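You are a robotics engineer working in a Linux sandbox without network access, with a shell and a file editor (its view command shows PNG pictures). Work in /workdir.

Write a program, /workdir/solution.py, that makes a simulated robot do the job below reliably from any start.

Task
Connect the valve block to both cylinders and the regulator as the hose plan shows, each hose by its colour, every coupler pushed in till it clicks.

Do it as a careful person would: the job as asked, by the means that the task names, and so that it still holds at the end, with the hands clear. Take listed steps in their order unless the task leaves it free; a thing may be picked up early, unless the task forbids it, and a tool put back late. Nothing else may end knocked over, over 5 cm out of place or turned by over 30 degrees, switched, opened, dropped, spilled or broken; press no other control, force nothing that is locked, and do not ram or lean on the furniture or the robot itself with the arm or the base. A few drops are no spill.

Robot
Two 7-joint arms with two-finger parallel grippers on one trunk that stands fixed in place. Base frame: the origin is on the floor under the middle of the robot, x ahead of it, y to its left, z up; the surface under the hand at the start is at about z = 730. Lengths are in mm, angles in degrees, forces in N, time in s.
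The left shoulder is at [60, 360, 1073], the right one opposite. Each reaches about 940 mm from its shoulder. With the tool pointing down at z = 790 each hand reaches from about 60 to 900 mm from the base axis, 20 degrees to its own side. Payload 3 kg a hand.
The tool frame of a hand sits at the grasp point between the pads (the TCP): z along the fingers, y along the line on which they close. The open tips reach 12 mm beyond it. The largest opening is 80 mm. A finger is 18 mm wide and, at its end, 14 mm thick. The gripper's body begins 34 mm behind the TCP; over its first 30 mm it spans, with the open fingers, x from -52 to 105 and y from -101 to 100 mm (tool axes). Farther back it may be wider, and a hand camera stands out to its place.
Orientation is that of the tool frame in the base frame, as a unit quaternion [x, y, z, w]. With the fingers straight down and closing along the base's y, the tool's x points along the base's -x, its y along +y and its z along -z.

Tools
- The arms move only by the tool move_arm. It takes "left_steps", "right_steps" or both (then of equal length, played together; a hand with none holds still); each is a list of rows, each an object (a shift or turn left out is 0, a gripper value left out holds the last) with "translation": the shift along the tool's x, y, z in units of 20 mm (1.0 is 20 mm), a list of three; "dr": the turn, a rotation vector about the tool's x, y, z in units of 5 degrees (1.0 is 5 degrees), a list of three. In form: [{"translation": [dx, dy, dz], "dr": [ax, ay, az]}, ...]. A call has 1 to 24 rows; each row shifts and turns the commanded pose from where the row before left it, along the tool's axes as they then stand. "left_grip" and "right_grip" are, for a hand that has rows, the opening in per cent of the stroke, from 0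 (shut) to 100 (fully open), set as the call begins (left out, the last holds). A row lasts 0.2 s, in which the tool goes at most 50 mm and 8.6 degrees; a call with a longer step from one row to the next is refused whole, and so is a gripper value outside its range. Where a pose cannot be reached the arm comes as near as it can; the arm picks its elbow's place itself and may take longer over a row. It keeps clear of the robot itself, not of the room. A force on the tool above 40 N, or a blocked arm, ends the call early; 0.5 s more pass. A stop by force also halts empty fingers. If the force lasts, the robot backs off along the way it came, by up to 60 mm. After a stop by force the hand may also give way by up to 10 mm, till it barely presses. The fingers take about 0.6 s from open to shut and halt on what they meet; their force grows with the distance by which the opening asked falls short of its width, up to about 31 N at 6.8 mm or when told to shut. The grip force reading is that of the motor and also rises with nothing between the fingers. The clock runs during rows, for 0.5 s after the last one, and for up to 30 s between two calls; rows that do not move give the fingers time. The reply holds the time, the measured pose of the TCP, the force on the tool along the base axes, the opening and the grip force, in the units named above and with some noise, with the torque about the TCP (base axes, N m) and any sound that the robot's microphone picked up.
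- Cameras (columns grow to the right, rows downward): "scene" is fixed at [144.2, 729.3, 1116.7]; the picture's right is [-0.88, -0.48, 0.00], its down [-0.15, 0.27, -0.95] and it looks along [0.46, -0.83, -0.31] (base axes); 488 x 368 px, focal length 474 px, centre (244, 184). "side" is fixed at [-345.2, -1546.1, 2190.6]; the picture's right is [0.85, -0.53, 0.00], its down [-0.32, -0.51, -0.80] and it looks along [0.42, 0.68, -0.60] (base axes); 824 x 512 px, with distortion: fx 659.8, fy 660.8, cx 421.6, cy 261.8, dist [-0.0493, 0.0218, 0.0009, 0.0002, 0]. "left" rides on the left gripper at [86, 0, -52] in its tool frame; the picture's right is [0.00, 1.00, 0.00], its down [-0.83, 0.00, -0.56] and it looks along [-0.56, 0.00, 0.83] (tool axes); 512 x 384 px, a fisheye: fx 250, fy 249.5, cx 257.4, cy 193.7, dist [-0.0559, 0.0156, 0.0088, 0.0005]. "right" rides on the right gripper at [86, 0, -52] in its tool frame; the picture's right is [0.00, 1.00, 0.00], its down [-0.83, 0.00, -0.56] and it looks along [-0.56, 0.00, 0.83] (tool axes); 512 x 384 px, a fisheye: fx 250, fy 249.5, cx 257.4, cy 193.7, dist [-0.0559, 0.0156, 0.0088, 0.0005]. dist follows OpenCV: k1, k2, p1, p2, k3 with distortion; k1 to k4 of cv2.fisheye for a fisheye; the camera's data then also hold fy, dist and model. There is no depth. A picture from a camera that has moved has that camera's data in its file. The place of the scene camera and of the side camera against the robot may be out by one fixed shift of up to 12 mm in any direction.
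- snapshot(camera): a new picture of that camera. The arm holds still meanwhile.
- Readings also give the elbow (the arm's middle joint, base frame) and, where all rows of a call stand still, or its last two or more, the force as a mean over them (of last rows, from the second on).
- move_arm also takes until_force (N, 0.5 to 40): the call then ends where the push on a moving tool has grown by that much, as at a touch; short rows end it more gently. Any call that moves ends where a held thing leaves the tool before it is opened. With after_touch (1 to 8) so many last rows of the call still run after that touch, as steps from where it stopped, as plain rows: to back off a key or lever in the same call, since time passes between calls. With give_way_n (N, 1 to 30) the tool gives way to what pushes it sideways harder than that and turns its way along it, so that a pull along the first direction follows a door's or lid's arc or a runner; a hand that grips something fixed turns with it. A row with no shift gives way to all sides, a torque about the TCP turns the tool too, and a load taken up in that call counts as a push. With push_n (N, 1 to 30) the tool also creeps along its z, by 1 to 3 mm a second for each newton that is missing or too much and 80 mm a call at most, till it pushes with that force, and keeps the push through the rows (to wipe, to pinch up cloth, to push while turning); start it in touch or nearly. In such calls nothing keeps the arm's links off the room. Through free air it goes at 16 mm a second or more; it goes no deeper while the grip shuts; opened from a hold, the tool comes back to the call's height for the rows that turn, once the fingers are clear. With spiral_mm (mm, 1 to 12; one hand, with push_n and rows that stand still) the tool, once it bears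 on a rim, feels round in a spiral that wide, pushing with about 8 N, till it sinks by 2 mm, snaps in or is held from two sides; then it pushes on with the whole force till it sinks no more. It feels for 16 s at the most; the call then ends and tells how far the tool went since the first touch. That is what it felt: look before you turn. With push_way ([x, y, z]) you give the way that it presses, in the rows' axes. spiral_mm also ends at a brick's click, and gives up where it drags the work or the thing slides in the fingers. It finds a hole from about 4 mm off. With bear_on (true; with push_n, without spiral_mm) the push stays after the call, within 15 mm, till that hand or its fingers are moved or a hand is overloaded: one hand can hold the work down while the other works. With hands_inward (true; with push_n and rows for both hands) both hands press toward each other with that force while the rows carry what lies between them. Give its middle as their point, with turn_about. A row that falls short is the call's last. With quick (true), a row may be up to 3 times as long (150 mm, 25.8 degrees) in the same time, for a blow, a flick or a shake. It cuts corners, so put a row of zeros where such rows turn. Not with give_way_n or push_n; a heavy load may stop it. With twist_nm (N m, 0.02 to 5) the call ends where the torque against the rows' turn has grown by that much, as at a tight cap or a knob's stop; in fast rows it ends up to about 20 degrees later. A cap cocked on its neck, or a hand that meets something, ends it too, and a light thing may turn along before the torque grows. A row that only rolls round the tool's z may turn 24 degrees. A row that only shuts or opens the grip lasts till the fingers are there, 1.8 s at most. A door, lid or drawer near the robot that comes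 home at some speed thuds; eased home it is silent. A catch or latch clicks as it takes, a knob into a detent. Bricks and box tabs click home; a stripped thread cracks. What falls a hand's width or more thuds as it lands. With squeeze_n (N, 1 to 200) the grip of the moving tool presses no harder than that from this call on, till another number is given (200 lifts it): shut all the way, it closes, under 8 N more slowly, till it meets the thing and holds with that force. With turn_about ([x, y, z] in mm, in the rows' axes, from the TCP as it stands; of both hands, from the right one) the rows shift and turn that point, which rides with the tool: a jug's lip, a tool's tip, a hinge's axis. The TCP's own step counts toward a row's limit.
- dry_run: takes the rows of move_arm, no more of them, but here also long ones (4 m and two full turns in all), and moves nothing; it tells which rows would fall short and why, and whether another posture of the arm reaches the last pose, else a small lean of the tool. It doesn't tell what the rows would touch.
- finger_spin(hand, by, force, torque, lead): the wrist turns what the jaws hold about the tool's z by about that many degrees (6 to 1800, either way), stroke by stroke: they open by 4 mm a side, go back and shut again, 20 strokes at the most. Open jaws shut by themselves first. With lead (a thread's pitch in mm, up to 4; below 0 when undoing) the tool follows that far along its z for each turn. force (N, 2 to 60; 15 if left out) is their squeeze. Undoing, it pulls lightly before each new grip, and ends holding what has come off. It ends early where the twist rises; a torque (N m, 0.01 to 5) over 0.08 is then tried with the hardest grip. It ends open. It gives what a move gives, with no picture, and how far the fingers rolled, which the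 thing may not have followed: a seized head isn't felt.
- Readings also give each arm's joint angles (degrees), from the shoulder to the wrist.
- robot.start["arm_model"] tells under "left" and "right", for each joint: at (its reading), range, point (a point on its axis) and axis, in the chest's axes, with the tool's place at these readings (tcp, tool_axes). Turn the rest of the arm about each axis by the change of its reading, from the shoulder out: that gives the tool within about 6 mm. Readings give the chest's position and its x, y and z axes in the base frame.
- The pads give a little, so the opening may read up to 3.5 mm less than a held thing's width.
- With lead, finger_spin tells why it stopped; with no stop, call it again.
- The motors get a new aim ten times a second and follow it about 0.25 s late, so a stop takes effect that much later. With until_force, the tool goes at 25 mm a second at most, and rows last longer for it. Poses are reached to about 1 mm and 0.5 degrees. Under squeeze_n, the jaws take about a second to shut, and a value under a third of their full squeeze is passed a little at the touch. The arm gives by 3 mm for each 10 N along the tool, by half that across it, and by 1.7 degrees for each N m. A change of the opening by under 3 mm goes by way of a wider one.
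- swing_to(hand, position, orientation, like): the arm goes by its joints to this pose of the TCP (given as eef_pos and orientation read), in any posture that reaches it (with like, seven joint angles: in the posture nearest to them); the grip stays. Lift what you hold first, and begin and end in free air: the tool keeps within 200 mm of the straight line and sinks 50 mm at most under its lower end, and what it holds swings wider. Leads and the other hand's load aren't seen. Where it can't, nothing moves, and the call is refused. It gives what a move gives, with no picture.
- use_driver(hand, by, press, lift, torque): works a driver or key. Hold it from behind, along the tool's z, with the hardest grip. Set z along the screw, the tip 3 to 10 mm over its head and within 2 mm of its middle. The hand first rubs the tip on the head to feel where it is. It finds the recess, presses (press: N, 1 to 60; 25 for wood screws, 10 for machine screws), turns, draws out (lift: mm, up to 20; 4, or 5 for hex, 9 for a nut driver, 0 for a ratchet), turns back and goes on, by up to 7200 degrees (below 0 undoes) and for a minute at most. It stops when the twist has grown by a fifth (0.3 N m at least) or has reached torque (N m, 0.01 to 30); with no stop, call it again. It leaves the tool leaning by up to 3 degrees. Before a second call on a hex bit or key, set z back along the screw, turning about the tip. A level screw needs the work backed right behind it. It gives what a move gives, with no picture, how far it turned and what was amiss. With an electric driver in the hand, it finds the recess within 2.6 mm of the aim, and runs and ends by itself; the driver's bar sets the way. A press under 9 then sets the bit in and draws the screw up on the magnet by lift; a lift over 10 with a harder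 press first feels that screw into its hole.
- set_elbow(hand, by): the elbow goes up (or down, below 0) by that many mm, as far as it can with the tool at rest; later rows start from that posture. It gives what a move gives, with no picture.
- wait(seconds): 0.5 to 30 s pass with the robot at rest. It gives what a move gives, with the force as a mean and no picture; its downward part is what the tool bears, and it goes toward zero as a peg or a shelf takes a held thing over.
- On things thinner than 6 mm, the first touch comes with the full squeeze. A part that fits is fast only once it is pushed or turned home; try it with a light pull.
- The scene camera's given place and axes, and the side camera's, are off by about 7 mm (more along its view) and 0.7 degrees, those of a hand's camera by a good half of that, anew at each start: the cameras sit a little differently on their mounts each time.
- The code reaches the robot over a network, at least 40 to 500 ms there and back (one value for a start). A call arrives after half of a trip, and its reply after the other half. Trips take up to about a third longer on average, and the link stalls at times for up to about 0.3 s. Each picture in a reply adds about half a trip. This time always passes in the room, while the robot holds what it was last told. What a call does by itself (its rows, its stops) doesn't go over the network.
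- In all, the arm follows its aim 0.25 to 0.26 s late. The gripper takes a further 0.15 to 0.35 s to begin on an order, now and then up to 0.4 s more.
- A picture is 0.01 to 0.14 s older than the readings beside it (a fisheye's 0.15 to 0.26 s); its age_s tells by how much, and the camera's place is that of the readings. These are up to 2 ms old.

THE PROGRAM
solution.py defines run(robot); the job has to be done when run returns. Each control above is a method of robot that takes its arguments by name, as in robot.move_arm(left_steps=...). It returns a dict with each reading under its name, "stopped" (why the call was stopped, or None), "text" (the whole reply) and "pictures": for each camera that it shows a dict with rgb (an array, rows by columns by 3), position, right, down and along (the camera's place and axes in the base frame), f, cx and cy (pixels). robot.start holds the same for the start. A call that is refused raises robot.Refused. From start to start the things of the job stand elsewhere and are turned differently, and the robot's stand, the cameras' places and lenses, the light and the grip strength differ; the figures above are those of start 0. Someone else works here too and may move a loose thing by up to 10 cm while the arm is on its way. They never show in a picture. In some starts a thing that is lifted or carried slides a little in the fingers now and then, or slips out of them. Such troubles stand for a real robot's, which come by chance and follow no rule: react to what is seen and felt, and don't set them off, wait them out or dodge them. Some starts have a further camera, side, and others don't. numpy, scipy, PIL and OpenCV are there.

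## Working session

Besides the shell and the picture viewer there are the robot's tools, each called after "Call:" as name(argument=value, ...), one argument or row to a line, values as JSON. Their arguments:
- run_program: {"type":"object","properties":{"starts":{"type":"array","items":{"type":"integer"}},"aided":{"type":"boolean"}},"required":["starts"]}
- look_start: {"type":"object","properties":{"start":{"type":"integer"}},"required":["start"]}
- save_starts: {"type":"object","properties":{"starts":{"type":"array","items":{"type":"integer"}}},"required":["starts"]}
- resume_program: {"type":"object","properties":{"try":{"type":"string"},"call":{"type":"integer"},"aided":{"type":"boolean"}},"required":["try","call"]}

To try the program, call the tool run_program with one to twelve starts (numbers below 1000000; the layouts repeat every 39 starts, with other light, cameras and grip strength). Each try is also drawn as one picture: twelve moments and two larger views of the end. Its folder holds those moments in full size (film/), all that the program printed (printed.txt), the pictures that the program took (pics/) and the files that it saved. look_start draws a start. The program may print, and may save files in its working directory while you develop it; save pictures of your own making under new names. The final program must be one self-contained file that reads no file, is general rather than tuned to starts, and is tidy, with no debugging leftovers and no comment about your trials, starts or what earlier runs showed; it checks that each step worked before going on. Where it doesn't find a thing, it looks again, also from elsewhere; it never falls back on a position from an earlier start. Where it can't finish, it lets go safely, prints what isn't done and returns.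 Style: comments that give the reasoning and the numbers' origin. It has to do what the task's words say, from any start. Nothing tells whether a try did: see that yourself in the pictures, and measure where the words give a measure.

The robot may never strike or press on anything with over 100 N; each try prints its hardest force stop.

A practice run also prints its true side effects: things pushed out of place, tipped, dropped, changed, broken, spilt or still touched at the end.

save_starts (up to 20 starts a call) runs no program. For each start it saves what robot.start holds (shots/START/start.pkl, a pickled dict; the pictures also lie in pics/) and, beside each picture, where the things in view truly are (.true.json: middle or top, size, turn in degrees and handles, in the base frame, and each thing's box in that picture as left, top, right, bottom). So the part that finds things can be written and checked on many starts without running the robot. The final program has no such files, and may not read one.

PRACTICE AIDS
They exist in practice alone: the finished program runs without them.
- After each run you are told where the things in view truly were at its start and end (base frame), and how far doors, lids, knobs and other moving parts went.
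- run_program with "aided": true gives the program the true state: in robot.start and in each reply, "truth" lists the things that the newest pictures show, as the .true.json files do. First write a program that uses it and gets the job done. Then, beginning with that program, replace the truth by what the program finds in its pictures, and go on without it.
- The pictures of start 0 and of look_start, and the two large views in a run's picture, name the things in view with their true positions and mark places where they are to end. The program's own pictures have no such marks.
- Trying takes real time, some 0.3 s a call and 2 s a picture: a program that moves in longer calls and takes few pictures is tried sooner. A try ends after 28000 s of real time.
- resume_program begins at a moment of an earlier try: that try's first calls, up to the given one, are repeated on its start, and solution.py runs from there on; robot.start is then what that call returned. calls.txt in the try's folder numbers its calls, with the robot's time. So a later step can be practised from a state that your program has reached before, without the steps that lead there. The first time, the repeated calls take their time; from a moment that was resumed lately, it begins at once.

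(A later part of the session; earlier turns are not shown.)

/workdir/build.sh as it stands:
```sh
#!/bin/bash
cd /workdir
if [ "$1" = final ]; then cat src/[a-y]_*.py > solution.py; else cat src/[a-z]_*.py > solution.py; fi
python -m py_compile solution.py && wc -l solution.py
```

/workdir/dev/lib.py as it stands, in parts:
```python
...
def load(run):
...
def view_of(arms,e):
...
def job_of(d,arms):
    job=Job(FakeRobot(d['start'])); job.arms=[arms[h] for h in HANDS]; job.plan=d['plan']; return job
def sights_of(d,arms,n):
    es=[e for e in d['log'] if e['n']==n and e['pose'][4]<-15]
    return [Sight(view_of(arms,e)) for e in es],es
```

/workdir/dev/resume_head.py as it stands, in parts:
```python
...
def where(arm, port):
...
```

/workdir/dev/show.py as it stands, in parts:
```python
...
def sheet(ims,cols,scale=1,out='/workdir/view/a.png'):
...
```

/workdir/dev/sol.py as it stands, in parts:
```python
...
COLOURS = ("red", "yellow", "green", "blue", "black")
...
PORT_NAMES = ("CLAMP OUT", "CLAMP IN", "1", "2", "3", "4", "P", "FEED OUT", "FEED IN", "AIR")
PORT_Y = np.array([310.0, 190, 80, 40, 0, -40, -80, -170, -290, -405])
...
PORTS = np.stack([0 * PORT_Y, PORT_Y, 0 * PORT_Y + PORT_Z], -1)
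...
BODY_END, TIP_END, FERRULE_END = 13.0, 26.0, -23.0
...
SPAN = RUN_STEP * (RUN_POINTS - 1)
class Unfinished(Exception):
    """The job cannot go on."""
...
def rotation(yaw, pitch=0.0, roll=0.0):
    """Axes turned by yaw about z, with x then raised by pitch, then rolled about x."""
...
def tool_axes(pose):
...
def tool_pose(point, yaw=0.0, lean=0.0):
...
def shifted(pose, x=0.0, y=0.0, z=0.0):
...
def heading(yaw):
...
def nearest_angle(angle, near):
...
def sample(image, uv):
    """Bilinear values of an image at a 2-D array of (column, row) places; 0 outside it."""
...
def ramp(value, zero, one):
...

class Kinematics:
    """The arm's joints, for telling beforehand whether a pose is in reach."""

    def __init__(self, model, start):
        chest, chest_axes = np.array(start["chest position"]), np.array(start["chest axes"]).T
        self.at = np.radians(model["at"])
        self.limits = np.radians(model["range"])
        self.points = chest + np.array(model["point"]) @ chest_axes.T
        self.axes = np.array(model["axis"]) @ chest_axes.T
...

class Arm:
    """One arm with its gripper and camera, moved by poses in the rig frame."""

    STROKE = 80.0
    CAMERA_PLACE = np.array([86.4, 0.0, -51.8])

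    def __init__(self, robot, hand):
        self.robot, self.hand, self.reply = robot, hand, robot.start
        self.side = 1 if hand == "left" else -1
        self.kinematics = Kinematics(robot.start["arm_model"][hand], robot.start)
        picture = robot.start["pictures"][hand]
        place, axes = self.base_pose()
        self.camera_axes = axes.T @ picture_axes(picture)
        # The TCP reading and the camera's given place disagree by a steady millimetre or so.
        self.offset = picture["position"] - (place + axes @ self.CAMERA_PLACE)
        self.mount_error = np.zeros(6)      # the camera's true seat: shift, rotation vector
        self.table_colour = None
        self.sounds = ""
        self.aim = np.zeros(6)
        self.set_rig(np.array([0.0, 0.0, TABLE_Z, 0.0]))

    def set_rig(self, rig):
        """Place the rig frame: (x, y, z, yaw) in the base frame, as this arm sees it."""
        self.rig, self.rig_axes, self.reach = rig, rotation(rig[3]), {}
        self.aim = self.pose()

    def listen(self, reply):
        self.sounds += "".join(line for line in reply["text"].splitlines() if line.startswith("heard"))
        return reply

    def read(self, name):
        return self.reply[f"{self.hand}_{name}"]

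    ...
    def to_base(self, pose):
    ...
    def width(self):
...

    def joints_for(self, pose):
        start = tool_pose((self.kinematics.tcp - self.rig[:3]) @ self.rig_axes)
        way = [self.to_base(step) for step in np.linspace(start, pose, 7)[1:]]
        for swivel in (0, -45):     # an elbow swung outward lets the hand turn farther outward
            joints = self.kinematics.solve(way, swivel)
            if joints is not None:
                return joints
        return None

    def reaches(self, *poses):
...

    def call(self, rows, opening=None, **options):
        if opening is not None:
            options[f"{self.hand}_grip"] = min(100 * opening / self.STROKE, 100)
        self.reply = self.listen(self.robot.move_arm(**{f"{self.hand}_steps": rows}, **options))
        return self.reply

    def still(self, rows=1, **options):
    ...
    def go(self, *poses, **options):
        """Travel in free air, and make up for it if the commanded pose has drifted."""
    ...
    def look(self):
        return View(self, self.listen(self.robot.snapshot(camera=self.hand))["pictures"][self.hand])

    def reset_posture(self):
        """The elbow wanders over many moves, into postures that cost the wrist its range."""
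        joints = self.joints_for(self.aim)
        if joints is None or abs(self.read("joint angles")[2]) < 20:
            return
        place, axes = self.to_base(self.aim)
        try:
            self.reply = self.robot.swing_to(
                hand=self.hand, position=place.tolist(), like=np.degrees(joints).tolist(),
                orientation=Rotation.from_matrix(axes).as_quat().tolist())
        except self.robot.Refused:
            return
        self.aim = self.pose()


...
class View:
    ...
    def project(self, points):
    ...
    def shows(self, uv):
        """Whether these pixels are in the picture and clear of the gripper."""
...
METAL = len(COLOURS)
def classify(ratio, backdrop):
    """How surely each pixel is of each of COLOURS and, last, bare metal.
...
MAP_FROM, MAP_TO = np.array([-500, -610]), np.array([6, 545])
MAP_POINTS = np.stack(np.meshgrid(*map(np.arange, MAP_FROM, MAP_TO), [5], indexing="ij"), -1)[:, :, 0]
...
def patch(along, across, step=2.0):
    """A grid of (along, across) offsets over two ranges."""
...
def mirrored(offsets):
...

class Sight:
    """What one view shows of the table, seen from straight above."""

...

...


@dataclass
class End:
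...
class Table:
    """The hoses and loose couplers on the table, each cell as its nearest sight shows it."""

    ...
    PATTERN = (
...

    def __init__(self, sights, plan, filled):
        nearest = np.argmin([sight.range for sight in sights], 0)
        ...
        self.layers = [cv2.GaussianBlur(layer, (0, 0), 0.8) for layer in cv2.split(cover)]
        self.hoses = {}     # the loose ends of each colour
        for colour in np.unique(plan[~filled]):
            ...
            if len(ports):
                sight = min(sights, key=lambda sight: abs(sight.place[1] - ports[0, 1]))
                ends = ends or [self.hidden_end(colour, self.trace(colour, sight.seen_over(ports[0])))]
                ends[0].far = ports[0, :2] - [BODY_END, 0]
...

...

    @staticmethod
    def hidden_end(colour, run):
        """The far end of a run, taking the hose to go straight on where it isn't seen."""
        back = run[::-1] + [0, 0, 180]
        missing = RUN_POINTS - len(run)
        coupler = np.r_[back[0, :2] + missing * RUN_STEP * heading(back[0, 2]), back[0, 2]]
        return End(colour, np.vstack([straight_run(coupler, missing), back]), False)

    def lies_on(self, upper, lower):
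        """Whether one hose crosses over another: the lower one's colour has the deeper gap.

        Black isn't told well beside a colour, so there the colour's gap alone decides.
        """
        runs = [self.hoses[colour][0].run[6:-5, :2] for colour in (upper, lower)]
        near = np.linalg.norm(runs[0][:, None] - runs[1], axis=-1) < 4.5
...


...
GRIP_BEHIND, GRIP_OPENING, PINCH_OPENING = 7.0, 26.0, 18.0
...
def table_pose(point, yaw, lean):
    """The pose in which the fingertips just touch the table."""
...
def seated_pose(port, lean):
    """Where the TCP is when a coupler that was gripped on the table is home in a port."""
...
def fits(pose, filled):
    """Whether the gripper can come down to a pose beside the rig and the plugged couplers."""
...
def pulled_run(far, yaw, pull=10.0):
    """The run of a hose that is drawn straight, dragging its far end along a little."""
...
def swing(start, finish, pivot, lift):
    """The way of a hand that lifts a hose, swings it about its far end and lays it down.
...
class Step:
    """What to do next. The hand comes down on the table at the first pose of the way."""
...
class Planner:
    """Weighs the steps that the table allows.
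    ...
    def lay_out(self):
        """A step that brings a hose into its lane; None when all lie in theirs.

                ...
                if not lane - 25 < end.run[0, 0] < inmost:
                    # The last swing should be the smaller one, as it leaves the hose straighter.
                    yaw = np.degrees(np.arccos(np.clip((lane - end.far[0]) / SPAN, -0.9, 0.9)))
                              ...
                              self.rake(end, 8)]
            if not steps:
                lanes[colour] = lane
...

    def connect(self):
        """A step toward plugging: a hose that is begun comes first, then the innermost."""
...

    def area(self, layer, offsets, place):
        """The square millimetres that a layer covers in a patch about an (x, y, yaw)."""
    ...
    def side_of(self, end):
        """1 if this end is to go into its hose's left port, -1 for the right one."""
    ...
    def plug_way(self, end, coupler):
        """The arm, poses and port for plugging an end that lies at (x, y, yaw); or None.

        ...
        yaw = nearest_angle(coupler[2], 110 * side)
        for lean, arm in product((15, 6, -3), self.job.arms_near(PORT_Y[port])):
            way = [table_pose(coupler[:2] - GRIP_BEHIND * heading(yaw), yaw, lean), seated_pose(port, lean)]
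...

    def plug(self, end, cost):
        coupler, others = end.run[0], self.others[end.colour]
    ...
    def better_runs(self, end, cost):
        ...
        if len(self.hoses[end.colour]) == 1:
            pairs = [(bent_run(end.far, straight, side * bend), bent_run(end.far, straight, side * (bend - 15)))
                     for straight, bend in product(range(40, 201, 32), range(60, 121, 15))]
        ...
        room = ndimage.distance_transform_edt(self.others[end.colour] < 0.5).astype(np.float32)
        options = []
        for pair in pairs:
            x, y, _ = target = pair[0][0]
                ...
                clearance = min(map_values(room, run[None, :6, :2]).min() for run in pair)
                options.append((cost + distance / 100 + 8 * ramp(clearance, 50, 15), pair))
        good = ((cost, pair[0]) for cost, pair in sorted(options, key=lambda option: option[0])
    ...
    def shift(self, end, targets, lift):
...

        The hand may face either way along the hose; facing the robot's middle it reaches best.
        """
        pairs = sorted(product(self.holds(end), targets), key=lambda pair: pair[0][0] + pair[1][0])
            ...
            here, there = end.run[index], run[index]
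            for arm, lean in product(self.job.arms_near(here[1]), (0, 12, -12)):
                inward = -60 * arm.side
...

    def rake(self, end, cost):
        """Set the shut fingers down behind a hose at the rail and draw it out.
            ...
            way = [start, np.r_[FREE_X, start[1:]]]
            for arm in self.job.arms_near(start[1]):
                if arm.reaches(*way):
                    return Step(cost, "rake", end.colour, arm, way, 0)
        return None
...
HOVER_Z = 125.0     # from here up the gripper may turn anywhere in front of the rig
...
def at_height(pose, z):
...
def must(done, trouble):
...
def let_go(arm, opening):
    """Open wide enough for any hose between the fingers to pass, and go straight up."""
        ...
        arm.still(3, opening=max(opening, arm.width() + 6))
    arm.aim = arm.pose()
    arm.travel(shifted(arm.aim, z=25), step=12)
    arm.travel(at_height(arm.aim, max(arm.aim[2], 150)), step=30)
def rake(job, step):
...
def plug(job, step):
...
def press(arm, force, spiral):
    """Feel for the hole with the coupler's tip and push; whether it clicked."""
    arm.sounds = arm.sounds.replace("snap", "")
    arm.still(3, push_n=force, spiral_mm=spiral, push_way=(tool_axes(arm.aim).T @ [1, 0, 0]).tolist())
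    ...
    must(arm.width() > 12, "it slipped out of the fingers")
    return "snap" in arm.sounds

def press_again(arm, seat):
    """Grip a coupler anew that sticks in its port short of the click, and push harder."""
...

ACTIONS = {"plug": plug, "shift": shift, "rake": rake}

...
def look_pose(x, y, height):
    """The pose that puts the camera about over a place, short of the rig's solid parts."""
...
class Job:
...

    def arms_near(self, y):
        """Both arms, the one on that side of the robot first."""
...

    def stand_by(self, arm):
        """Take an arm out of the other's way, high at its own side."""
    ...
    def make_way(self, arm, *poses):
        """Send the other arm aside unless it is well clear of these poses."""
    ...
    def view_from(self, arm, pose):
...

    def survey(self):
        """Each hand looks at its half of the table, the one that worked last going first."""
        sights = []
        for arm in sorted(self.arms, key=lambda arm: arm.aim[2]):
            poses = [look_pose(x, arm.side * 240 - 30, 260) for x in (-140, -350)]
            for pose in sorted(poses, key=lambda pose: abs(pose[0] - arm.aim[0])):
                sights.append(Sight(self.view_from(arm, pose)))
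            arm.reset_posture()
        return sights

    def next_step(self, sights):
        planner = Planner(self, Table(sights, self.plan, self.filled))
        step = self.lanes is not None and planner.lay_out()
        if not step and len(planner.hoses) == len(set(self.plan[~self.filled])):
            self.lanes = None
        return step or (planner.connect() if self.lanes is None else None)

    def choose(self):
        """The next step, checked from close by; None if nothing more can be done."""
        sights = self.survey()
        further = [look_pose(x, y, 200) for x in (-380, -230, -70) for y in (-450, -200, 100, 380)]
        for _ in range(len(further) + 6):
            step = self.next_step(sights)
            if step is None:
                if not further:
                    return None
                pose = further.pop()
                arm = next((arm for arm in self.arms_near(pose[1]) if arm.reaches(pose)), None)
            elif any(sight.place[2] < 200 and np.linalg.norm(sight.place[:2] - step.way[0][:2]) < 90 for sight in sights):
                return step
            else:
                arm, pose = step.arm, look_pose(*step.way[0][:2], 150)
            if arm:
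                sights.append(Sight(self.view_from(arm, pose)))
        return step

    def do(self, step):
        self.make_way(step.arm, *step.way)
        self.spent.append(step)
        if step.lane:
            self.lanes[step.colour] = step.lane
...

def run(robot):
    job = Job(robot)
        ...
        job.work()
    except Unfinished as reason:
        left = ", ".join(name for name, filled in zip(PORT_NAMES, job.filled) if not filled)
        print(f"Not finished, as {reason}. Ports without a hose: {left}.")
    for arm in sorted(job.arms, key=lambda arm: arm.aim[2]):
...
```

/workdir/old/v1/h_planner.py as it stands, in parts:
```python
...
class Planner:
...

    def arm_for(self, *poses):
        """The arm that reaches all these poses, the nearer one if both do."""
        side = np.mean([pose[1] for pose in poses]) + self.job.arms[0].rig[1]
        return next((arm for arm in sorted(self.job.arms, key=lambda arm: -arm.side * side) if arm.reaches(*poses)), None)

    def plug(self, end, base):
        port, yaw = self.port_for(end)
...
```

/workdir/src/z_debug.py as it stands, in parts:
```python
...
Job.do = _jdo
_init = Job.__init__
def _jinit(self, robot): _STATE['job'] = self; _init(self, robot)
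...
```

View /workdir/view/a.png

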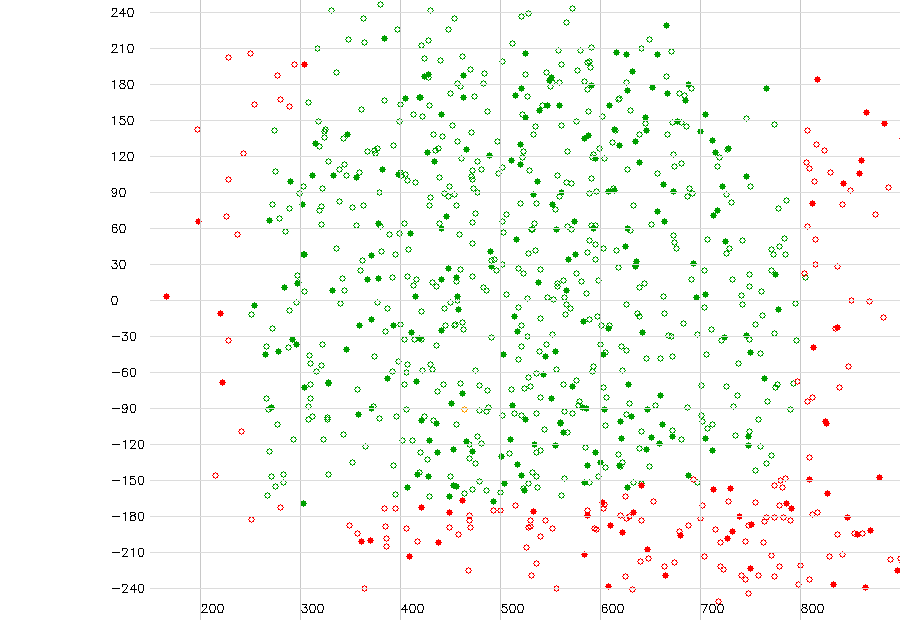

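```bash
cd /workdir; cat dev/seat.py; cat dev/show.py; cat > dev/t34.py <<'E'
from dev.lib import *
from dev.show import sheet
ims=[]
for run in ('014_start3','014_start31','014_start33'):
    d,arms=load(run)
    for e in d['log'][-5:]:
        ims.append(view_of(arms,e).rgb.astype(np.uint8)[:280])
sheet(ims,5,0.75)
E
python -m dev.t34
```

```text
from lib import *
for run in sys.argv[1:]:
    d,arms=load(run); a=arms['left']; print('==',run, np.round(a.rig,1))
    hist={}
    for e in d['log']:
        for x in e['truth'] or []:
            if 'coupler' in x['name']:
                c=(x['centre']-a.rig[:3])@a.rig_axes
                k=np.abs(PORT_Y-c[1]).argmin()
                if np.linalg.norm(c-PORTS[k]-[-12,0,0])<9 and e['filled'][k]:
                    h=hist.setdefault(k,[]); v=(round(x['centre'][0],1))
                    if not h or abs(h[-1][1]-v)>0.4: h.append((e['n'],v))
    for k in sorted(hist): print(k,[(n,float(v)) for n,v in hist[k]])
import pickle,sys,cv2,numpy as np,glob
def sheet(ims,cols,scale=1,out='/workdir/view/a.png'):
    ims=[cv2.resize(np.ascontiguousarray(i),None,fx=scale,fy=scale,interpolation=cv2.INTER_CUBIC if scale>1 else cv2.INTER_AREA) for i in ims]
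    h=max(i.shape[0] for i in ims); w=max(i.shape[1] for i in ims)
    rows=(len(ims)+cols-1)//cols; S=np.zeros((rows*(h+2),cols*(w+2),3),np.uint8)
    for k,i in enumerate(ims):
        if i.ndim==2: i=np.repeat(i[...,None],3,2)
        r,c=divmod(k,cols); S[r*(h+2):r*(h+2)+i.shape[0],c*(w+2):c*(w+2)+i.shape[1]]=np.clip(i,0,255)
    cv2.imwrite(out,S[...,::-1])
if __name__=='__main__':
    tags=sys.argv[2].split(','); ims=[]
    for run in sys.argv[1].split(','):
        d=pickle.load(open(glob.glob(f'/workdir/runs/{run}/log.pkl')[0],'rb'))
        ims+=[e['pic']['rgb'][:300] for e in d['log'] if e['tag'] in tags]
    sheet(ims[:int(sys.argv[5])] if len(sys.argv)>5 else ims,int(sys.argv[3]),float(sys.argv[4]))
```

View /workdir/view/a.png

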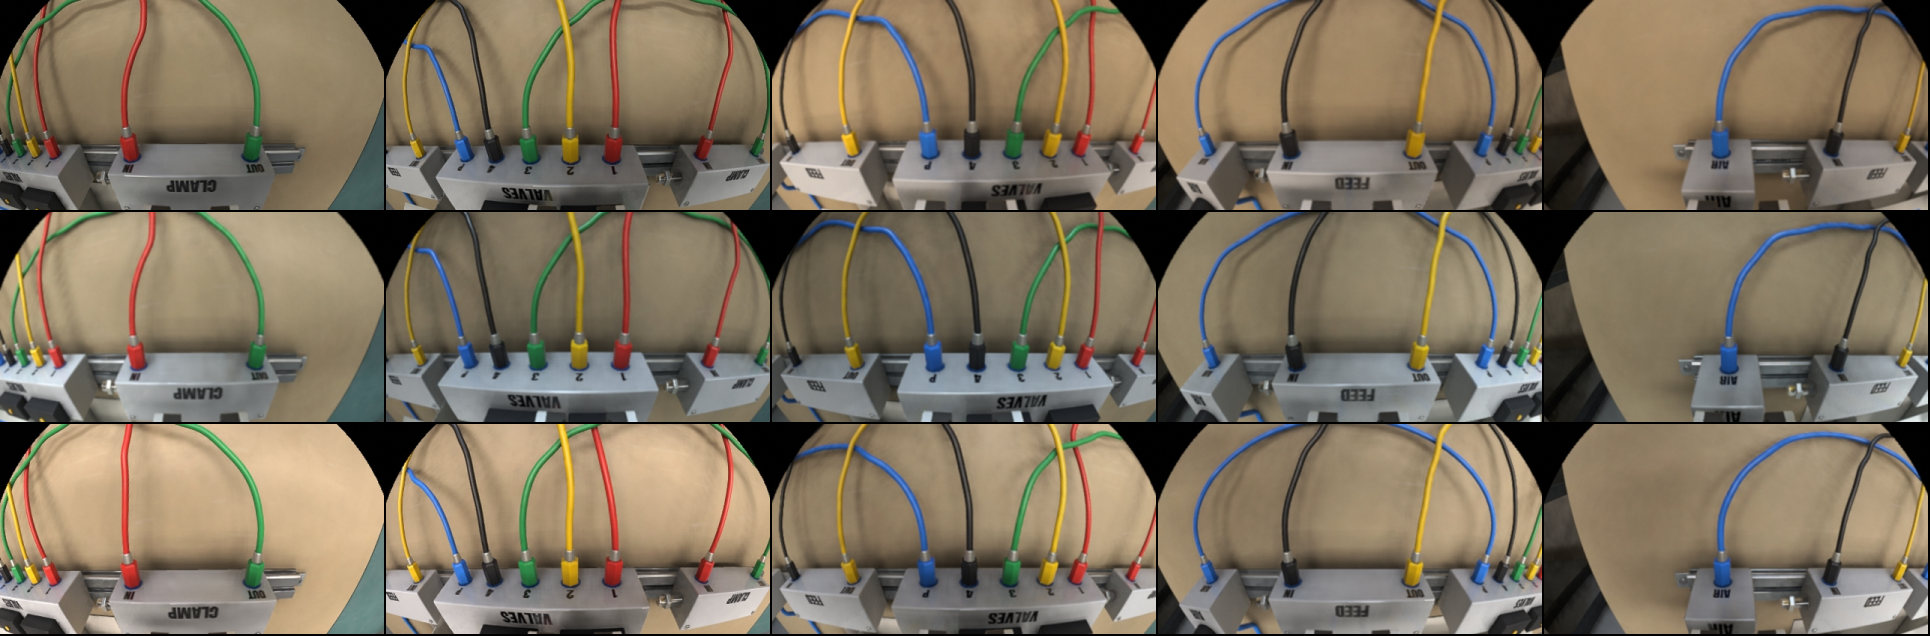

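```bash
cd /workdir; cat > dev/t34.py <<'E'
from dev.lib import *
from dev.show import sheet
def gap(view,port,colour):
    xs=np.arange(-75,0.1,0.5); ys=np.arange(-12,12.1,0.5)
    x,y=np.meshgrid(xs,ys)
    rgb=sample(view.rgb,view.project(PORTS[port]+np.stack([x,y,0*x+5],-1)))
    ratio=(rgb/view.arm.table_colour).astype(np.float32)
    own=classify(ratio,1.0)[...,colour]
    def band(a,b,w): return ((xs>=a)&(xs<=b))
    line=own[20:29].mean(0)
    best=[]
    for s in np.arange(-4,16,0.5):
        m=lambda a,b: line[(xs>=a-s)&(xs<=b-s)].mean()
        best.append(((m(-25,-15)+m(-47,-37))/2-m(-36,-26),s))
    return max(best),rgb,own
ims=[]
for run in ('014_start3','014_start31','014_start33'):
    d,arms=load(run)
    out=[]
    for e,ports in zip(d['log'][-5:],((0,1),(2,3,4),(4,5,6),(7,8),(9,))):
        v=view_of(arms,e); v.arm.table_colour=e['table']
        for p in ports:
            b,rgb,own=gap(v,p,d['plan'][p]); out.append(f'{p}:{b[1]}/{b[0]:.2f}')
            ims.append(np.vstack([rgb,np.repeat(own[...,None]*255,3,2)]))
    print(out)
sheet(ims,11,1.1)
E
python -m dev.t34
```

```text
['0:2.0/0.70', '1:1.0/0.84', '2:1.0/0.94', '3:1.0/1.00', '4:1.5/0.84', '4:0.5/0.89', '5:0.5/0.96', '6:1.0/0.86', '7:1.5/0.80', '8:1.5/0.58', '9:0.5/0.91']
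['0:1.0/0.72', '1:0.5/0.86', '2:1.0/0.94', '3:1.5/1.00', '4:1.5/0.83', '4:1.5/0.90', '5:4.5/0.10', '6:1.0/0.94', '7:0.5/0.98', '8:14.0/0.00', '9:-0.5/0.85']
['0:1.5/0.85', '1:1.5/0.79', '2:0.5/0.91', '3:0.5/0.99', '4:1.5/0.80', '4:1.5/0.92', '5:1.5/0.51', '6:1.5/0.86', '7:1.5/0.89', '8:2.0/0.19', '9:0.5/0.94']
```

View /workdir/view/a.png

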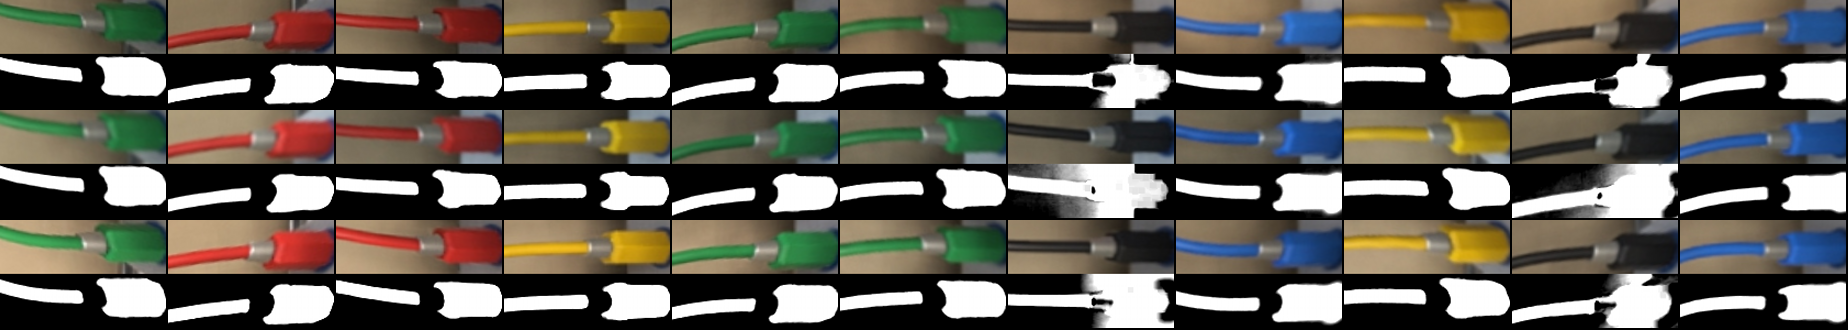

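```bash
cd /workdir; cat > dev/t34.py <<'E'
from dev.lib import *
def gap(view,port):
    spots=np.insert(patch((-70,-8),(-1,1),0.5),2,5,1).reshape(5,-1,3)
    ratio=sample(view.rgb,view.project(PORTS[port]+spots))/view.arm.table_colour
    line=np.log(ratio.min(-1).mean(0)+0.05); xs=spots[0,:,0]
    outs=np.arange(-3,18,0.5)
    def mean(a,b): return np.array([line[(xs>=a-o)&(xs<=b-o)].mean() for o in outs])
    score=mean(-37,-27)-np.maximum(mean(-26,-16),mean(-46,-38))
    return outs[score.argmax()],score.max()
for run in ('014_start3','014_start31','014_start33'):
    d,arms=load(run)
    out=[]
    for e,ports in zip(d['log'][-5:],((0,1),(2,3,4),(4,5,6),(7,8),(9,))):
        v=view_of(arms,e); v.arm.table_colour=e['table']
        for p in ports:
            b=gap(v,p); out.append(f'{p}:{b[0]}/{b[1]:.2f}')
    print(' '.join(out))
    # close looks near the rail with empty ports
    out=[]; seen=set()
    for e in d['log']:
        if e['table'] is None or e['pose'][0]<-60 or e['pose'][2]>210 or tuple(e['pose'].round(-1)) in seen: continue
        seen.add(tuple(e['pose'].round(-1)))
        v=view_of(arms,e); v.arm.table_colour=e['table']
        for p in range(10):
            if abs(PORT_Y[p]-e['pose'][1])<90 and not e['filled'][p]:
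                b=gap(v,p); out.append(f'{p}:{b[1]:.2f}')
    print('  empty',' '.join(out))
E
python -m dev.t34
```

```text
0:0.5/0.24 1:0.0/0.53 2:0.5/0.72 3:1.0/1.20 4:0.5/0.63 4:0.0/0.71 5:0.0/1.04 6:0.0/0.74 7:1.0/0.31 8:0.0/0.28 9:0.0/0.84
  empty 1:-0.00 4:-0.04 5:-0.05 6:-0.05 7:-0.03 4:0.03 5:0.21 6:0.01 9:-0.02 1:-0.04 2:0.01 3:0.03 4:0.03 3:0.09 4:0.20 5:-0.02 8:0.01 0:0.60 3:0.17 4:0.02 3:0.03 7:-0.10
0:0.0/0.21 1:0.5/0.54 2:0.0/0.79 3:0.5/1.06 4:0.5/0.71 4:0.5/0.80 5:0.0/1.08 6:0.0/0.91 7:0.0/0.82 8:-1.0/0.22 9:-1.5/0.80
  empty 3:0.09 4:0.02 5:0.14 6:0.16 1:0.21 2:0.00 2:0.12 3:-0.05 4:-0.03 5:0.17 6:0.17 6:0.00 7:-0.01 1:-0.03 2:-0.03 9:0.00 4:0.05 5:0.19 6:-0.04 7:0.02 0:-0.03 2:0.10 3:0.19 4:-0.12 5:0.18 3:0.07 5:0.01 1:0.02 2:-0.02 3:0.23 8:0.24 3:0.22 7:0.34
0:0.5/0.68 1:0.5/0.39 2:0.0/0.72 3:0.5/1.11 4:0.5/0.63 4:1.0/0.88 5:0.5/1.01 6:0.5/0.82 7:1.0/0.58 8:0.5/0.39 9:0.0/0.89
  empty 7:0.19 8:0.04 3:0.17 4:0.04 5:0.09 6:0.10 4:-0.05 5:-0.06 6:-0.07 1:0.02 2:0.34 3:0.05 4:0.02 9:0.01 4:0.03 5:0.10 6:0.02 7:0.03 0:0.10 3:0.15 4:0.04 5:0.04 3:-0.01 5:0.15 7:0.58 5:0.01 8:0.01
```

```bash
cd /workdir; mkdir -p old/v2; cp src/*.py old/v2/; python - <<'E'
import re
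def sub(f,a,b,n=1):
    s=open(f'src/{f}.py').read(); assert s.count(a)>=1,(f,a); open(f'src/{f}.py','w').write(s.replace(a,b) if n==0 else s.replace(a,b,n))
def cut(f,a,b,new=''):
    s=open(f'src/{f}.py').read(); i=s.index(a); j=s.index(b,i); open(f'src/{f}.py','w').write(s[:i]+new+s[j:])

cut('b_arm','class Kinematics:','class Arm:')
sub('b_arm','''        self.kinematics = Kinematics(robot.start["arm_model"][hand], robot.start)
''','''        self.shoulder = np.add(robot.start["chest position"], robot.start["arm_model"][hand]["point"][0])
        self.easy_joints = list(self.read("joint angles"))
''')
sub('b_arm','self.rig, self.rig_axes, self.reach = rig, rotation(rig[3]), {}','self.rig, self.rig_axes = rig, rotation(rig[3])')
cut('b_arm','    def joints_for','    def call(','''    def strain(self, *poses):
        """How near its limits the arm comes in these poses: 1 at the edge of its reach.

        As dry_run tells, the wrist (250 behind the TCP) gets from 262 to 790 off the shoulder,
        with the hand turned from 145 outward to 160 inward of the line between the two.
        """
        strains = []
        for pose in poses:
            place, axes = self.to_base(pose)
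            x, y, _ = place - 250 * axes[:, 2] - self.shoulder
            inward = self.side * (np.degrees(np.arctan2(y, x)) - pose[3])
            strains.append(np.linalg.norm([(np.hypot(x, y) - 522) / 254, (inward - 10) / 150], 8))
        return max(strains)

''')
sub('b_arm','''        joints = self.joints_for(self.aim)
        if joints is None or abs(self.read("joint angles")[2]) < 20:''','''        if abs(self.read("joint angles")[2]) < 20:''')
sub('b_arm','''            self.reply = self.robot.swing_to(
                hand=self.hand, position=place.tolist(), like=np.degrees(joints).tolist(),
                orientation=Rotation.from_matrix(axes).as_quat().tolist())''','''            self.reply = self.robot.swing_to(
                hand=self.hand, position=place.tolist(), like=self.easy_joints,
                orientation=Rotation.from_matrix(axes).as_quat().tolist())''')
# sounds: only the click of the call itself matters
cut('b_arm','    def listen(','    def read(')
sub('b_arm','        self.sounds = ""\n','')
sub('b_arm','self.listen(self.robot.move_arm(**{f"{self.hand}_steps": rows}, **options))','self.robot.move_arm(**{f"{self.hand}_steps": rows}, **options)')
sub('b_arm','self.listen(self.robot.snapshot(camera=self.hand))','self.robot.snapshot(camera=self.hand)')

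cut('g_table','class Sight:','@dataclass','''class Survey:
    """The table from straight above, each cell as the nearest view shows it."""

    def __init__(self):
        self.places = []        # of the camera
        self.range = np.full(MAP_POINTS.shape[:2], np.inf)
        self.cover = np.zeros((*self.range.shape, METAL + 1), np.float32)

    def add(self, view):
        uv = view.project(MAP_POINTS)
        shown, height = view.shows(uv), view.place[2]
        # The distance to each cell, counted longer the more aslant it is seen.
        distance = np.where(shown, ((MAP_POINTS - view.place) ** 2).sum(-1) / height, np.inf)
        rgb = sample(view.rgb, uv)
        view.arm.table_colour = np.median(rgb[distance < 2.2 * height], 0)
        ratio = np.where(shown[..., None], rgb / view.arm.table_colour, 1).astype(np.float32)
        backdrop = ndimage.percentile_filter(ratio[::4, ::4].mean(-1), 70, size=13)
        cover = classify(ratio, cv2.resize(backdrop, ratio.shape[1::-1]) + 0.01)
        nearer = distance < self.range
        self.cover[nearer], self.range[nearer] = cover[nearer], distance[nearer]
        self.places.append(view.place)

    def shows_closely(self, point):
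        return any(z < 250 and np.hypot(x - point[0], y - point[1]) < 90 for x, y, z in self.places)

    def seen_over(self, port):
        """The (x, y, yaw) on the map of a plugged coupler, which is well above the table."""
        place = min(self.places, key=lambda place: np.linalg.norm(port - place) ** 2 / place[2])
        ray = port - [BODY_END, 0, 0] - place
        return np.r_[place[:2] + ray[:2] * (5 - place[2]) / ray[2], 0]


''')
sub('g_table','"""The hoses and loose couplers on the table, each cell as its nearest sight shows it."""','"""The hoses and loose couplers that a survey shows."""')
cut('g_table','    def __init__(self, sights, plan, filled):','        self.hoses = {}','''    def __init__(self, survey, plan, filled):
        self.layers = [cv2.GaussianBlur(layer, (0, 0), 0.8) for layer in cv2.split(survey.cover)]
''')
sub('g_table','''                sight = min(sights, key=lambda sight: abs(sight.place[1] - ports[0, 1]))
''','')
sub('g_table','sight.seen_over','survey.seen_over')

# planner
cut('h_planner','''                    # The last swing should''','            if not steps:','''                    lift = 20 if load.get(colour) else 85
                    steps += [self.shift(end, self.lane_runs(end, lane), lift), self.rake(end, 8)]
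''')
sub('h_planner','''    def connect(self):''','''    @staticmethod
    def lane_runs(end, lane):
        """The (cost, run) that bring an end into a lane, with spares for the edge of the reach.

        The last swing should be the smaller one, as it leaves the hose straighter.
        """
        runs = []
        for short, pull in product((0, 15), (10, 60)):
            yaw = np.degrees(np.arccos(np.clip((lane + short - end.far[0]) / (SPAN + pull), -0.9, 0.9)))
            run = pulled_run(end.far, np.copysign(yaw, end.run[0, 1] - end.far[1]), pull)
            runs.append((abs(lane - end.far[0]) / 100 + short / 15 + pull / 40, run))
        return runs

    def connect(self):''')
cut('h_planner','        for lean, arm in product((15, 6, -3)','    def plug(self','''        for lean in (15, 6, -3):
            way = [table_pose(coupler[:2] - GRIP_BEHIND * heading(yaw), yaw, lean), seated_pose(port, lean)]
            if fits(way[0], filled) and (lean == 15 or fits(way[1], filled)) and (arm := self.job.arm_for(*way)):
                return arm, way, port
        return None

''')
sub('h_planner','''                options.append((cost + distance / 100 + 8 * ramp(clearance, 50, 15), pair))''','''                again = sum(np.linalg.norm(pair[0][:, :2] - point, axis=1).min() < 15 for point in tried)
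                options.append((cost + distance / 100 + 8 * ramp(clearance, 50, 15) + 4 * again, pair))''')
sub('h_planner','''        options = []
        for pair in pairs:''','''        tried = [step.way[-1][:2] for step in self.job.spent if step.colour == end.colour]
        options = []
        for pair in pairs:''')
sub('h_planner','''side * (bend - 15)))''','''side * (bend - 10)))''')
sub('h_planner','''        The hand may face either way along the hose; facing the robot's middle it reaches best.
''','''        The hand may face either way along the hose, and lean if that brings it into reach.
''')
cut('h_planner','            for arm, lean in product(self.job.arms_near(here[1])','    def rake(self','''            turn = nearest_angle(there[2] - here[2], 0)
            for lean in (0, 12, -12):
                ways = [swing(table_pose(here[:2], yaw, lean), table_pose(there[:2], yaw + turn, lean), end.far, lift)
                        for yaw in nearest_angle(here[2] + np.array([0, 180]), -turn / 2)]
                ways = [way for way in ways if fits(way[0], self.job.filled) and fits(way[-1], self.job.filled)]
                for way in sorted(ways, key=lambda way: min(arm.strain(*way) for arm in self.job.arms)):
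                    if arm := self.job.arm_for(*way):
                        return Step(cost + more, "shift", end.colour, arm, way, opening)
        return None

''')
sub('h_planner','''            for arm in self.job.arms_near(start[1]):
                if arm.reaches(*way):
                    return Step(cost, "rake", end.colour, arm, way, 0)''','''            if arm := self.job.arm_for(*way):
                return Step(cost, "rake", end.colour, arm, way, 0)''')

# hands
cut('i_hands','    arm.sounds = arm','    arm.aim = arm.pose()\n    must(arm.width() > 12','''    reply = arm.still(3, push_n=force, spiral_mm=spiral, push_way=(tool_axes(arm.aim).T @ [1, 0, 0]).tolist())
''')
sub('i_hands','return "snap" in arm.sounds','return any(line.startswith("heard") and "snap" in line for line in reply["text"].splitlines())')
sub('i_hands','''ACTIONS = {''','''def stand_off(view, port):
    """How far short of home a coupler stands in a port; None if there is none.

    Its ferrule is bright in all of R, G and B; the hexagon and the hose are dark in one at least.
    """
    spots = np.insert(patch((-70, -8), (-1, 1), 0.5), 2, 5, 1).reshape(5, -1, 3)
    ratio = sample(view.rgb, view.project(PORTS[port] + spots)) / view.arm.table_colour
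    line, shifts = np.log(ratio.min(-1).mean(0) + 0.05), np.arange(-3, 15, 0.5)

    def mean(rear, front):
        return np.array([line[np.abs(spots[0, :, 0] + shift - (rear + front) / 2) <= (front - rear) / 2].mean()
                         for shift in shifts])

    contrast = mean(-37, -27) - np.maximum(mean(-26, -16), mean(-46, -38))
    return shifts[contrast.argmax()] if contrast.max() > 0.4 else None


ACTIONS = {''')

# job
cut('j_job','    def arms_near','    def stand_by','''    def arm_for(self, *poses):
        """The arm that reaches these poses more easily; None if neither does."""
        arm = min(self.arms, key=lambda arm: arm.strain(*poses))
        return arm if arm.strain(*poses) < 1 else None

''')
cut('j_job','    def survey(self):','def run(robot)','''    def survey(self):
        """Each hand looks at its half of the table, the one that worked last going first."""
        survey = Survey()
        for arm in sorted(self.arms, key=lambda arm: arm.aim[2]):
            poses = [look_pose(x, arm.side * 240 - 30, 260) for x in (-140, -350)]
            for pose in sorted(poses, key=lambda pose: abs(pose[0] - arm.aim[0])):
                survey.add(self.view_from(arm, pose))
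            arm.reset_posture()
        return survey

    def next_step(self, survey):
        planner = Planner(self, Table(survey, self.plan, self.filled))
        step = self.lanes is not None and planner.lay_out()
        if not step and len(planner.hoses) == len(set(self.plan[~self.filled])):
            self.lanes = None
        return step or (planner.connect() if self.lanes is None else None)

    def choose(self):
        """The next step, checked from close by; None if nothing more can be done."""
        survey = self.survey()
        further = [look_pose(x, y, 200) for x in (-380, -230, -70) for y in (-450, -200, 100, 380)]
        for _ in range(len(further) + 6):
            step = self.next_step(survey)
            if step is None:
                if not further:
                    return None
                pose = further.pop()
                arm = self.arm_for(pose)
            elif survey.shows_closely(step.way[0]):
                return step
            else:
                arm, pose = step.arm, look_pose(*step.way[0][:2], 150)
            if arm:
                survey.add(self.view_from(arm, pose))
        return step

    def do(self, step):
        self.make_way(step.arm, *step.way)
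        self.spent.append(step)
        if step.lane:
            self.lanes[step.colour] = step.lane
        try:
            ACTIONS[step.kind](self, step)
        except Setback as trouble:
            print(f"{step.kind} {COLOURS[step.colour]}: {trouble}")
        finally:
            let_go(step.arm, step.opening and 22)
        if step.kind == "plug":
            if self.filled[step.port]:
                self.spent = []
            else:
                self.check_port(step.port)

    def check_port(self, port):
        """See whether a port has its coupler, and press it again if it stands out.

        A latched coupler has 3 mm of play; one that hasn't clicked sticks 4 to 5 short.
        """
        seat = seated_pose(port, 15)
        arm = min(self.arms, key=lambda arm: arm.strain(seat))
        for x, z in ((-25, 140), (-35, 125)):
            short = stand_off(self.view_from(arm, tool_pose([x, PORT_Y[port], z])), port)
            if short is not None:
                break
        else:
            self.filled[port] = False
            return
        if short > 2.5 or not self.filled[port]:
            try:
                must(arm.go(at_height(shifted(seat, x=-5), HOVER_Z), opening=21), "the arm didn't get there")
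                self.filled[port] |= press_again(arm, seat) or short <= 2.5
            except Setback as trouble:
                print(f"press at {PORT_NAMES[port]}: {trouble}")
            finally:
                let_go(arm, 22)

    def work(self):
        for _ in range(self.MOST_STEPS):
            step = None if self.filled.all() else self.choose()
            if step:
                self.do(step)
                continue
            before = self.filled.copy()
            for port in range(len(PORTS)):
                self.check_port(port)
            if self.filled.all():
                return
            if (self.filled == before).all():
                raise Unfinished("no loose coupler can be found or freed")
        raise Unfinished("too many steps have failed")


''')
sub('j_job','''    except Unfinished as reason:
        left = ", ".join(name for name, filled in zip(PORT_NAMES, job.filled) if not filled)
        print(f"Not finished, as {reason}. Ports without a hose: {left}.")''','''    except (Unfinished, robot.Refused) as reason:
        left = ", ".join(name for name, filled in zip(PORT_NAMES, job.filled) if not filled)
        print(f"Not finished: {reason}. Ports without a hose: {left}.")''')
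sub('z_debug','self.listen(self.robot.snapshot(camera=self.hand))','self.robot.snapshot(camera=self.hand)')
sub('z_debug','_init = Job.__init__','''_so = stand_off
def stand_off(view, port):
    r = _so(view, port); print(f"c{port}:{r}", end=' '); return r
_init = Job.__init__''')
E
cat > /tmp/p.py <<'E'
s=open('/workdir/dev/lib.py').read()
s=s[:s.index('def sights_of')]+'''def survey_of(d,arms,n,k=99):
    es=[e for e in d['log'] if e['n']==n and e['pose'][4]<-15][:k]
    S=Survey()
    for e in es: S.add(view_of(arms,e))
    return S,es
'''
open('/workdir/dev/lib.py','w').write(s)
E
python /tmp/p.py; cat > dev/t30.py <<'E'
from dev.lib import *
import time
for run,ns in (('014_start1',(0,1,17,23,24,28)),('014_start10',(0,22,25,29)),('014_start31',(18,20,30))):
  d,arms=load(run)
  for n in ns:
    job=job_of(d,arms); S,es=survey_of(d,arms,n,5); job.filled=es[0]['filled']; job.lanes=es[0]['lanes']
    t=time.time(); s=job.next_step(S)
    print(run,n,s and (s.kind,COLOURS[s.colour],s.arm.hand,round(s.cost,1),s.way[0].round(),s.way[-1].round(),round(s.arm.strain(*s.way),2),S.shows_closely(s.way[0])),round(time.time()-t,1))
E
python -m dev.t30; ./build.sh
```

```text
014_start1 0 ('shift', 'yellow', 'left', np.float64(2.5), array([-220., -206.,   12.,  -94.,    0.,    0.]), array([-410., -166.,   12., -115.,    0.,    0.]), np.float64(0.64), True) 2.3
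014_start1 1 ('shift', 'yellow', 'right', np.float64(2.2), array([-203.,  265.,   14.,   65.,   12.,    0.]), array([-410.,  322.,   14.,   90.,   12.,    0.]), np.float64(0.87), True) 2.4
014_start1 17 ('shift', 'red', 'right', np.float64(13.7), array([-252.,   65.,   12.,   45.,    0.,    0.]), array([-207.,   43.,   12.,   90.,    0.,    0.]), np.float64(0.44), True) 1.7
014_start1 23 ('shift', 'blue', 'right', np.float64(7.8), array([-216., -396.,   12.,  -62.,    0.,    0.]), array([-267., -351.,   12.,  -75.,    0.,    0.]), np.float64(0.63), False) 1.3
014_start1 24 ('shift', 'blue', 'right', np.float64(7.9), array([-224., -402.,   12.,  115.,    0.,    0.]), array([-277., -443.,   12.,   75.,    0.,    0.]), np.float64(0.71), False) 1.2
014_start1 28 ('shift', 'blue', 'right', np.float64(7.7), array([-226., -402.,   12.,  114.,    0.,    0.]), array([-277., -443.,   12.,   75.,    0.,    0.]), np.float64(0.7), False) 0.5
014_start10 0 ('shift', 'yellow', 'right', np.float64(2.3), array([-273.,  104.,   12.,   98.,    0.,    0.]), array([-410.,   80.,   12.,  113.,    0.,    0.]), np.float64(0.3), False) 2.2
014_start10 22 ('plug', 'black', 'right', np.float32(0.1), array([-345., -369.,   14., -111.,   15.,    0.]), array([ -20., -290.,   52.,    0.,   15.,    0.]), np.float64(0.88), True) 1.2
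014_start10 25 ('shift', 'blue', 'left', np.float64(10.0), array([-367., -255.,   12., -107.,    0.,    0.]), array([-329., -238.,   12.,  -75.,    0.,    0.]), np.float64(0.68), False) 1.0
014_start10 29 ('shift', 'blue', 'left', np.float64(7.0), array([-422., -297.,   12., -115.,    0.,    0.]), array([-336., -324.,   12.,  -90.,    0.,    0.]), np.float64(0.97), False) 0.6
014_start31 18 ('plug', 'black', 'right', np.float32(0.1), array([-339., -374.,   14., -110.,   15.,    0.]), array([ -20., -290.,   52.,    0.,   15.,    0.]), np.float64(0.74), True) 1.1
014_start31 20 ('plug', 'black', 'right', np.float32(0.2), array([-314., -337.,   14.,  -91.,   15.,    0.]), array([ -20., -290.,   52.,    0.,   15.,    0.]), np.float64(0.66), True) 1.3
014_start31 30 ('plug', 'yellow', 'right', np.float32(0.4), array([-396., -249.,   14., -126.,   15.,    0.]), array([ -20., -170.,   52.,    0.,   15.,    0.]), np.float64(0.97), True) 0.5
1278 solution.py
```

```bash
cd /workdir; cat > dev/t30.py <<'E'
from dev.lib import *
for run,n in (('014_start1',28),('014_start1',23),('014_start10',29),('014_start10',25)):
    d,arms=load(run)
    job=job_of(d,arms); S,es=survey_of(d,arms,n,5); job.filled=es[0]['filled']; job.lanes=None
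    T=Table(S,job.plan,job.filled); P=Planner(job,T)
    for e in T.hoses[3]:
        print(run,n,e.run[0].round(),e.seen,e.far,P.side_of(e),P.plug_way(e,e.run[0]) is not None, P.area(P.anything, mirrored(patch((-16, 2), (13, 27))), e.run[0]), P.plug(e,0) and P.plug(e,0).cost)
        side=P.side_of(e); yaw=nearest_angle(e.run[0,2],110*side)
        w=table_pose(e.run[0,:2]-7*heading(yaw),yaw,15); print(w.round(),fits(w,job.filled),[a.strain(w) for a in job.arms],[a.strain(seated_pose(9,15)) for a in job.arms])
E
python -m dev.t30
```

```text
014_start1 28 [-226. -402.  -66.] True [-13. -80.] -1 True 17.48468 10.708063
[-228. -396.   14.  -66.   15.    0.] True [np.float64(0.9922464691198947), np.float64(0.5790639600189821)] [np.float64(1.590526567569485), np.float64(0.16990166376809332)]
014_start1 23 [-216. -396.  -62.] True [-13. -80.] -1 True 13.185715 8.063103
[-220. -390.   14.  -62.   15.    0.] True [np.float64(0.9868085787347827), np.float64(0.5550764675094478)] [np.float64(1.590526567569485), np.float64(0.16990166376809332)]
014_start10 29 [-422. -297. -115.] True [-13. -80.] -1 False 0.82734275 None
[-419. -291.   14. -115.   15.    0.] True [np.float64(0.5552823820946711), np.float64(1.0576242127371174)] [np.float64(1.7487523410897334), np.float64(0.1843006462807082)]
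014_start10 25 [-385. -338. -100.] True [-13. -80.] -1 True 127.95036 None
[-384. -331.   14. -100.   15.    0.] True [np.float64(0.7120667614683801), np.float64(0.9688998749269268)] [np.float64(1.7487523410897334), np.float64(0.1843006462807082)]
```

```bash
cd /workdir; cat > dev/t35.py <<'E'
from dev.lib import *
from dev.show import sheet
ims=[]
for run,n,k in (('014_start1',28,4),('014_start1',28,20),('014_start1',23,5),('014_start31',13,4),('014_start31',13,6),('014_start31',14,4),('014_start31',14,6)):
    d,arms=load(run)
    job=job_of(d,arms); S,es=survey_of(d,arms,n,k); job.filled=es[0]['filled']; job.lanes=None
    T=Table(S,job.plan,job.filled); P=Planner(job,T); e=T.hoses[3][0]
    L=np.dstack(T.layers); im=np.clip(255*(1-L.sum(-1,keepdims=True)),0,255)+L@PAL
    i,j=(e.run[0,:2]-MAP_FROM).astype(int); ims.append(im[i-50:i+50,j-60:j+60][::-1,::-1])
    print(P.plug(e,0) and P.plug(e,0).cost)
sheet(ims,7,2)
E
python -m dev.t35
```

```text
10.708063
0.46169376
8.063103
None
None
6.3749094
2.8190708
```

View /workdir/view/a.png

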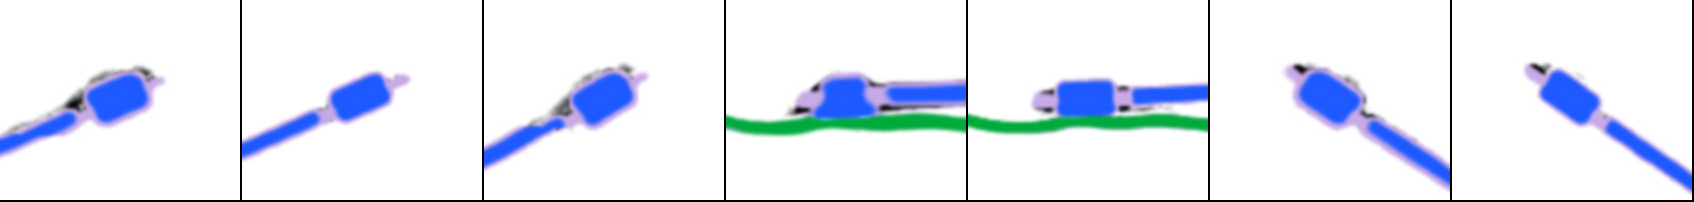

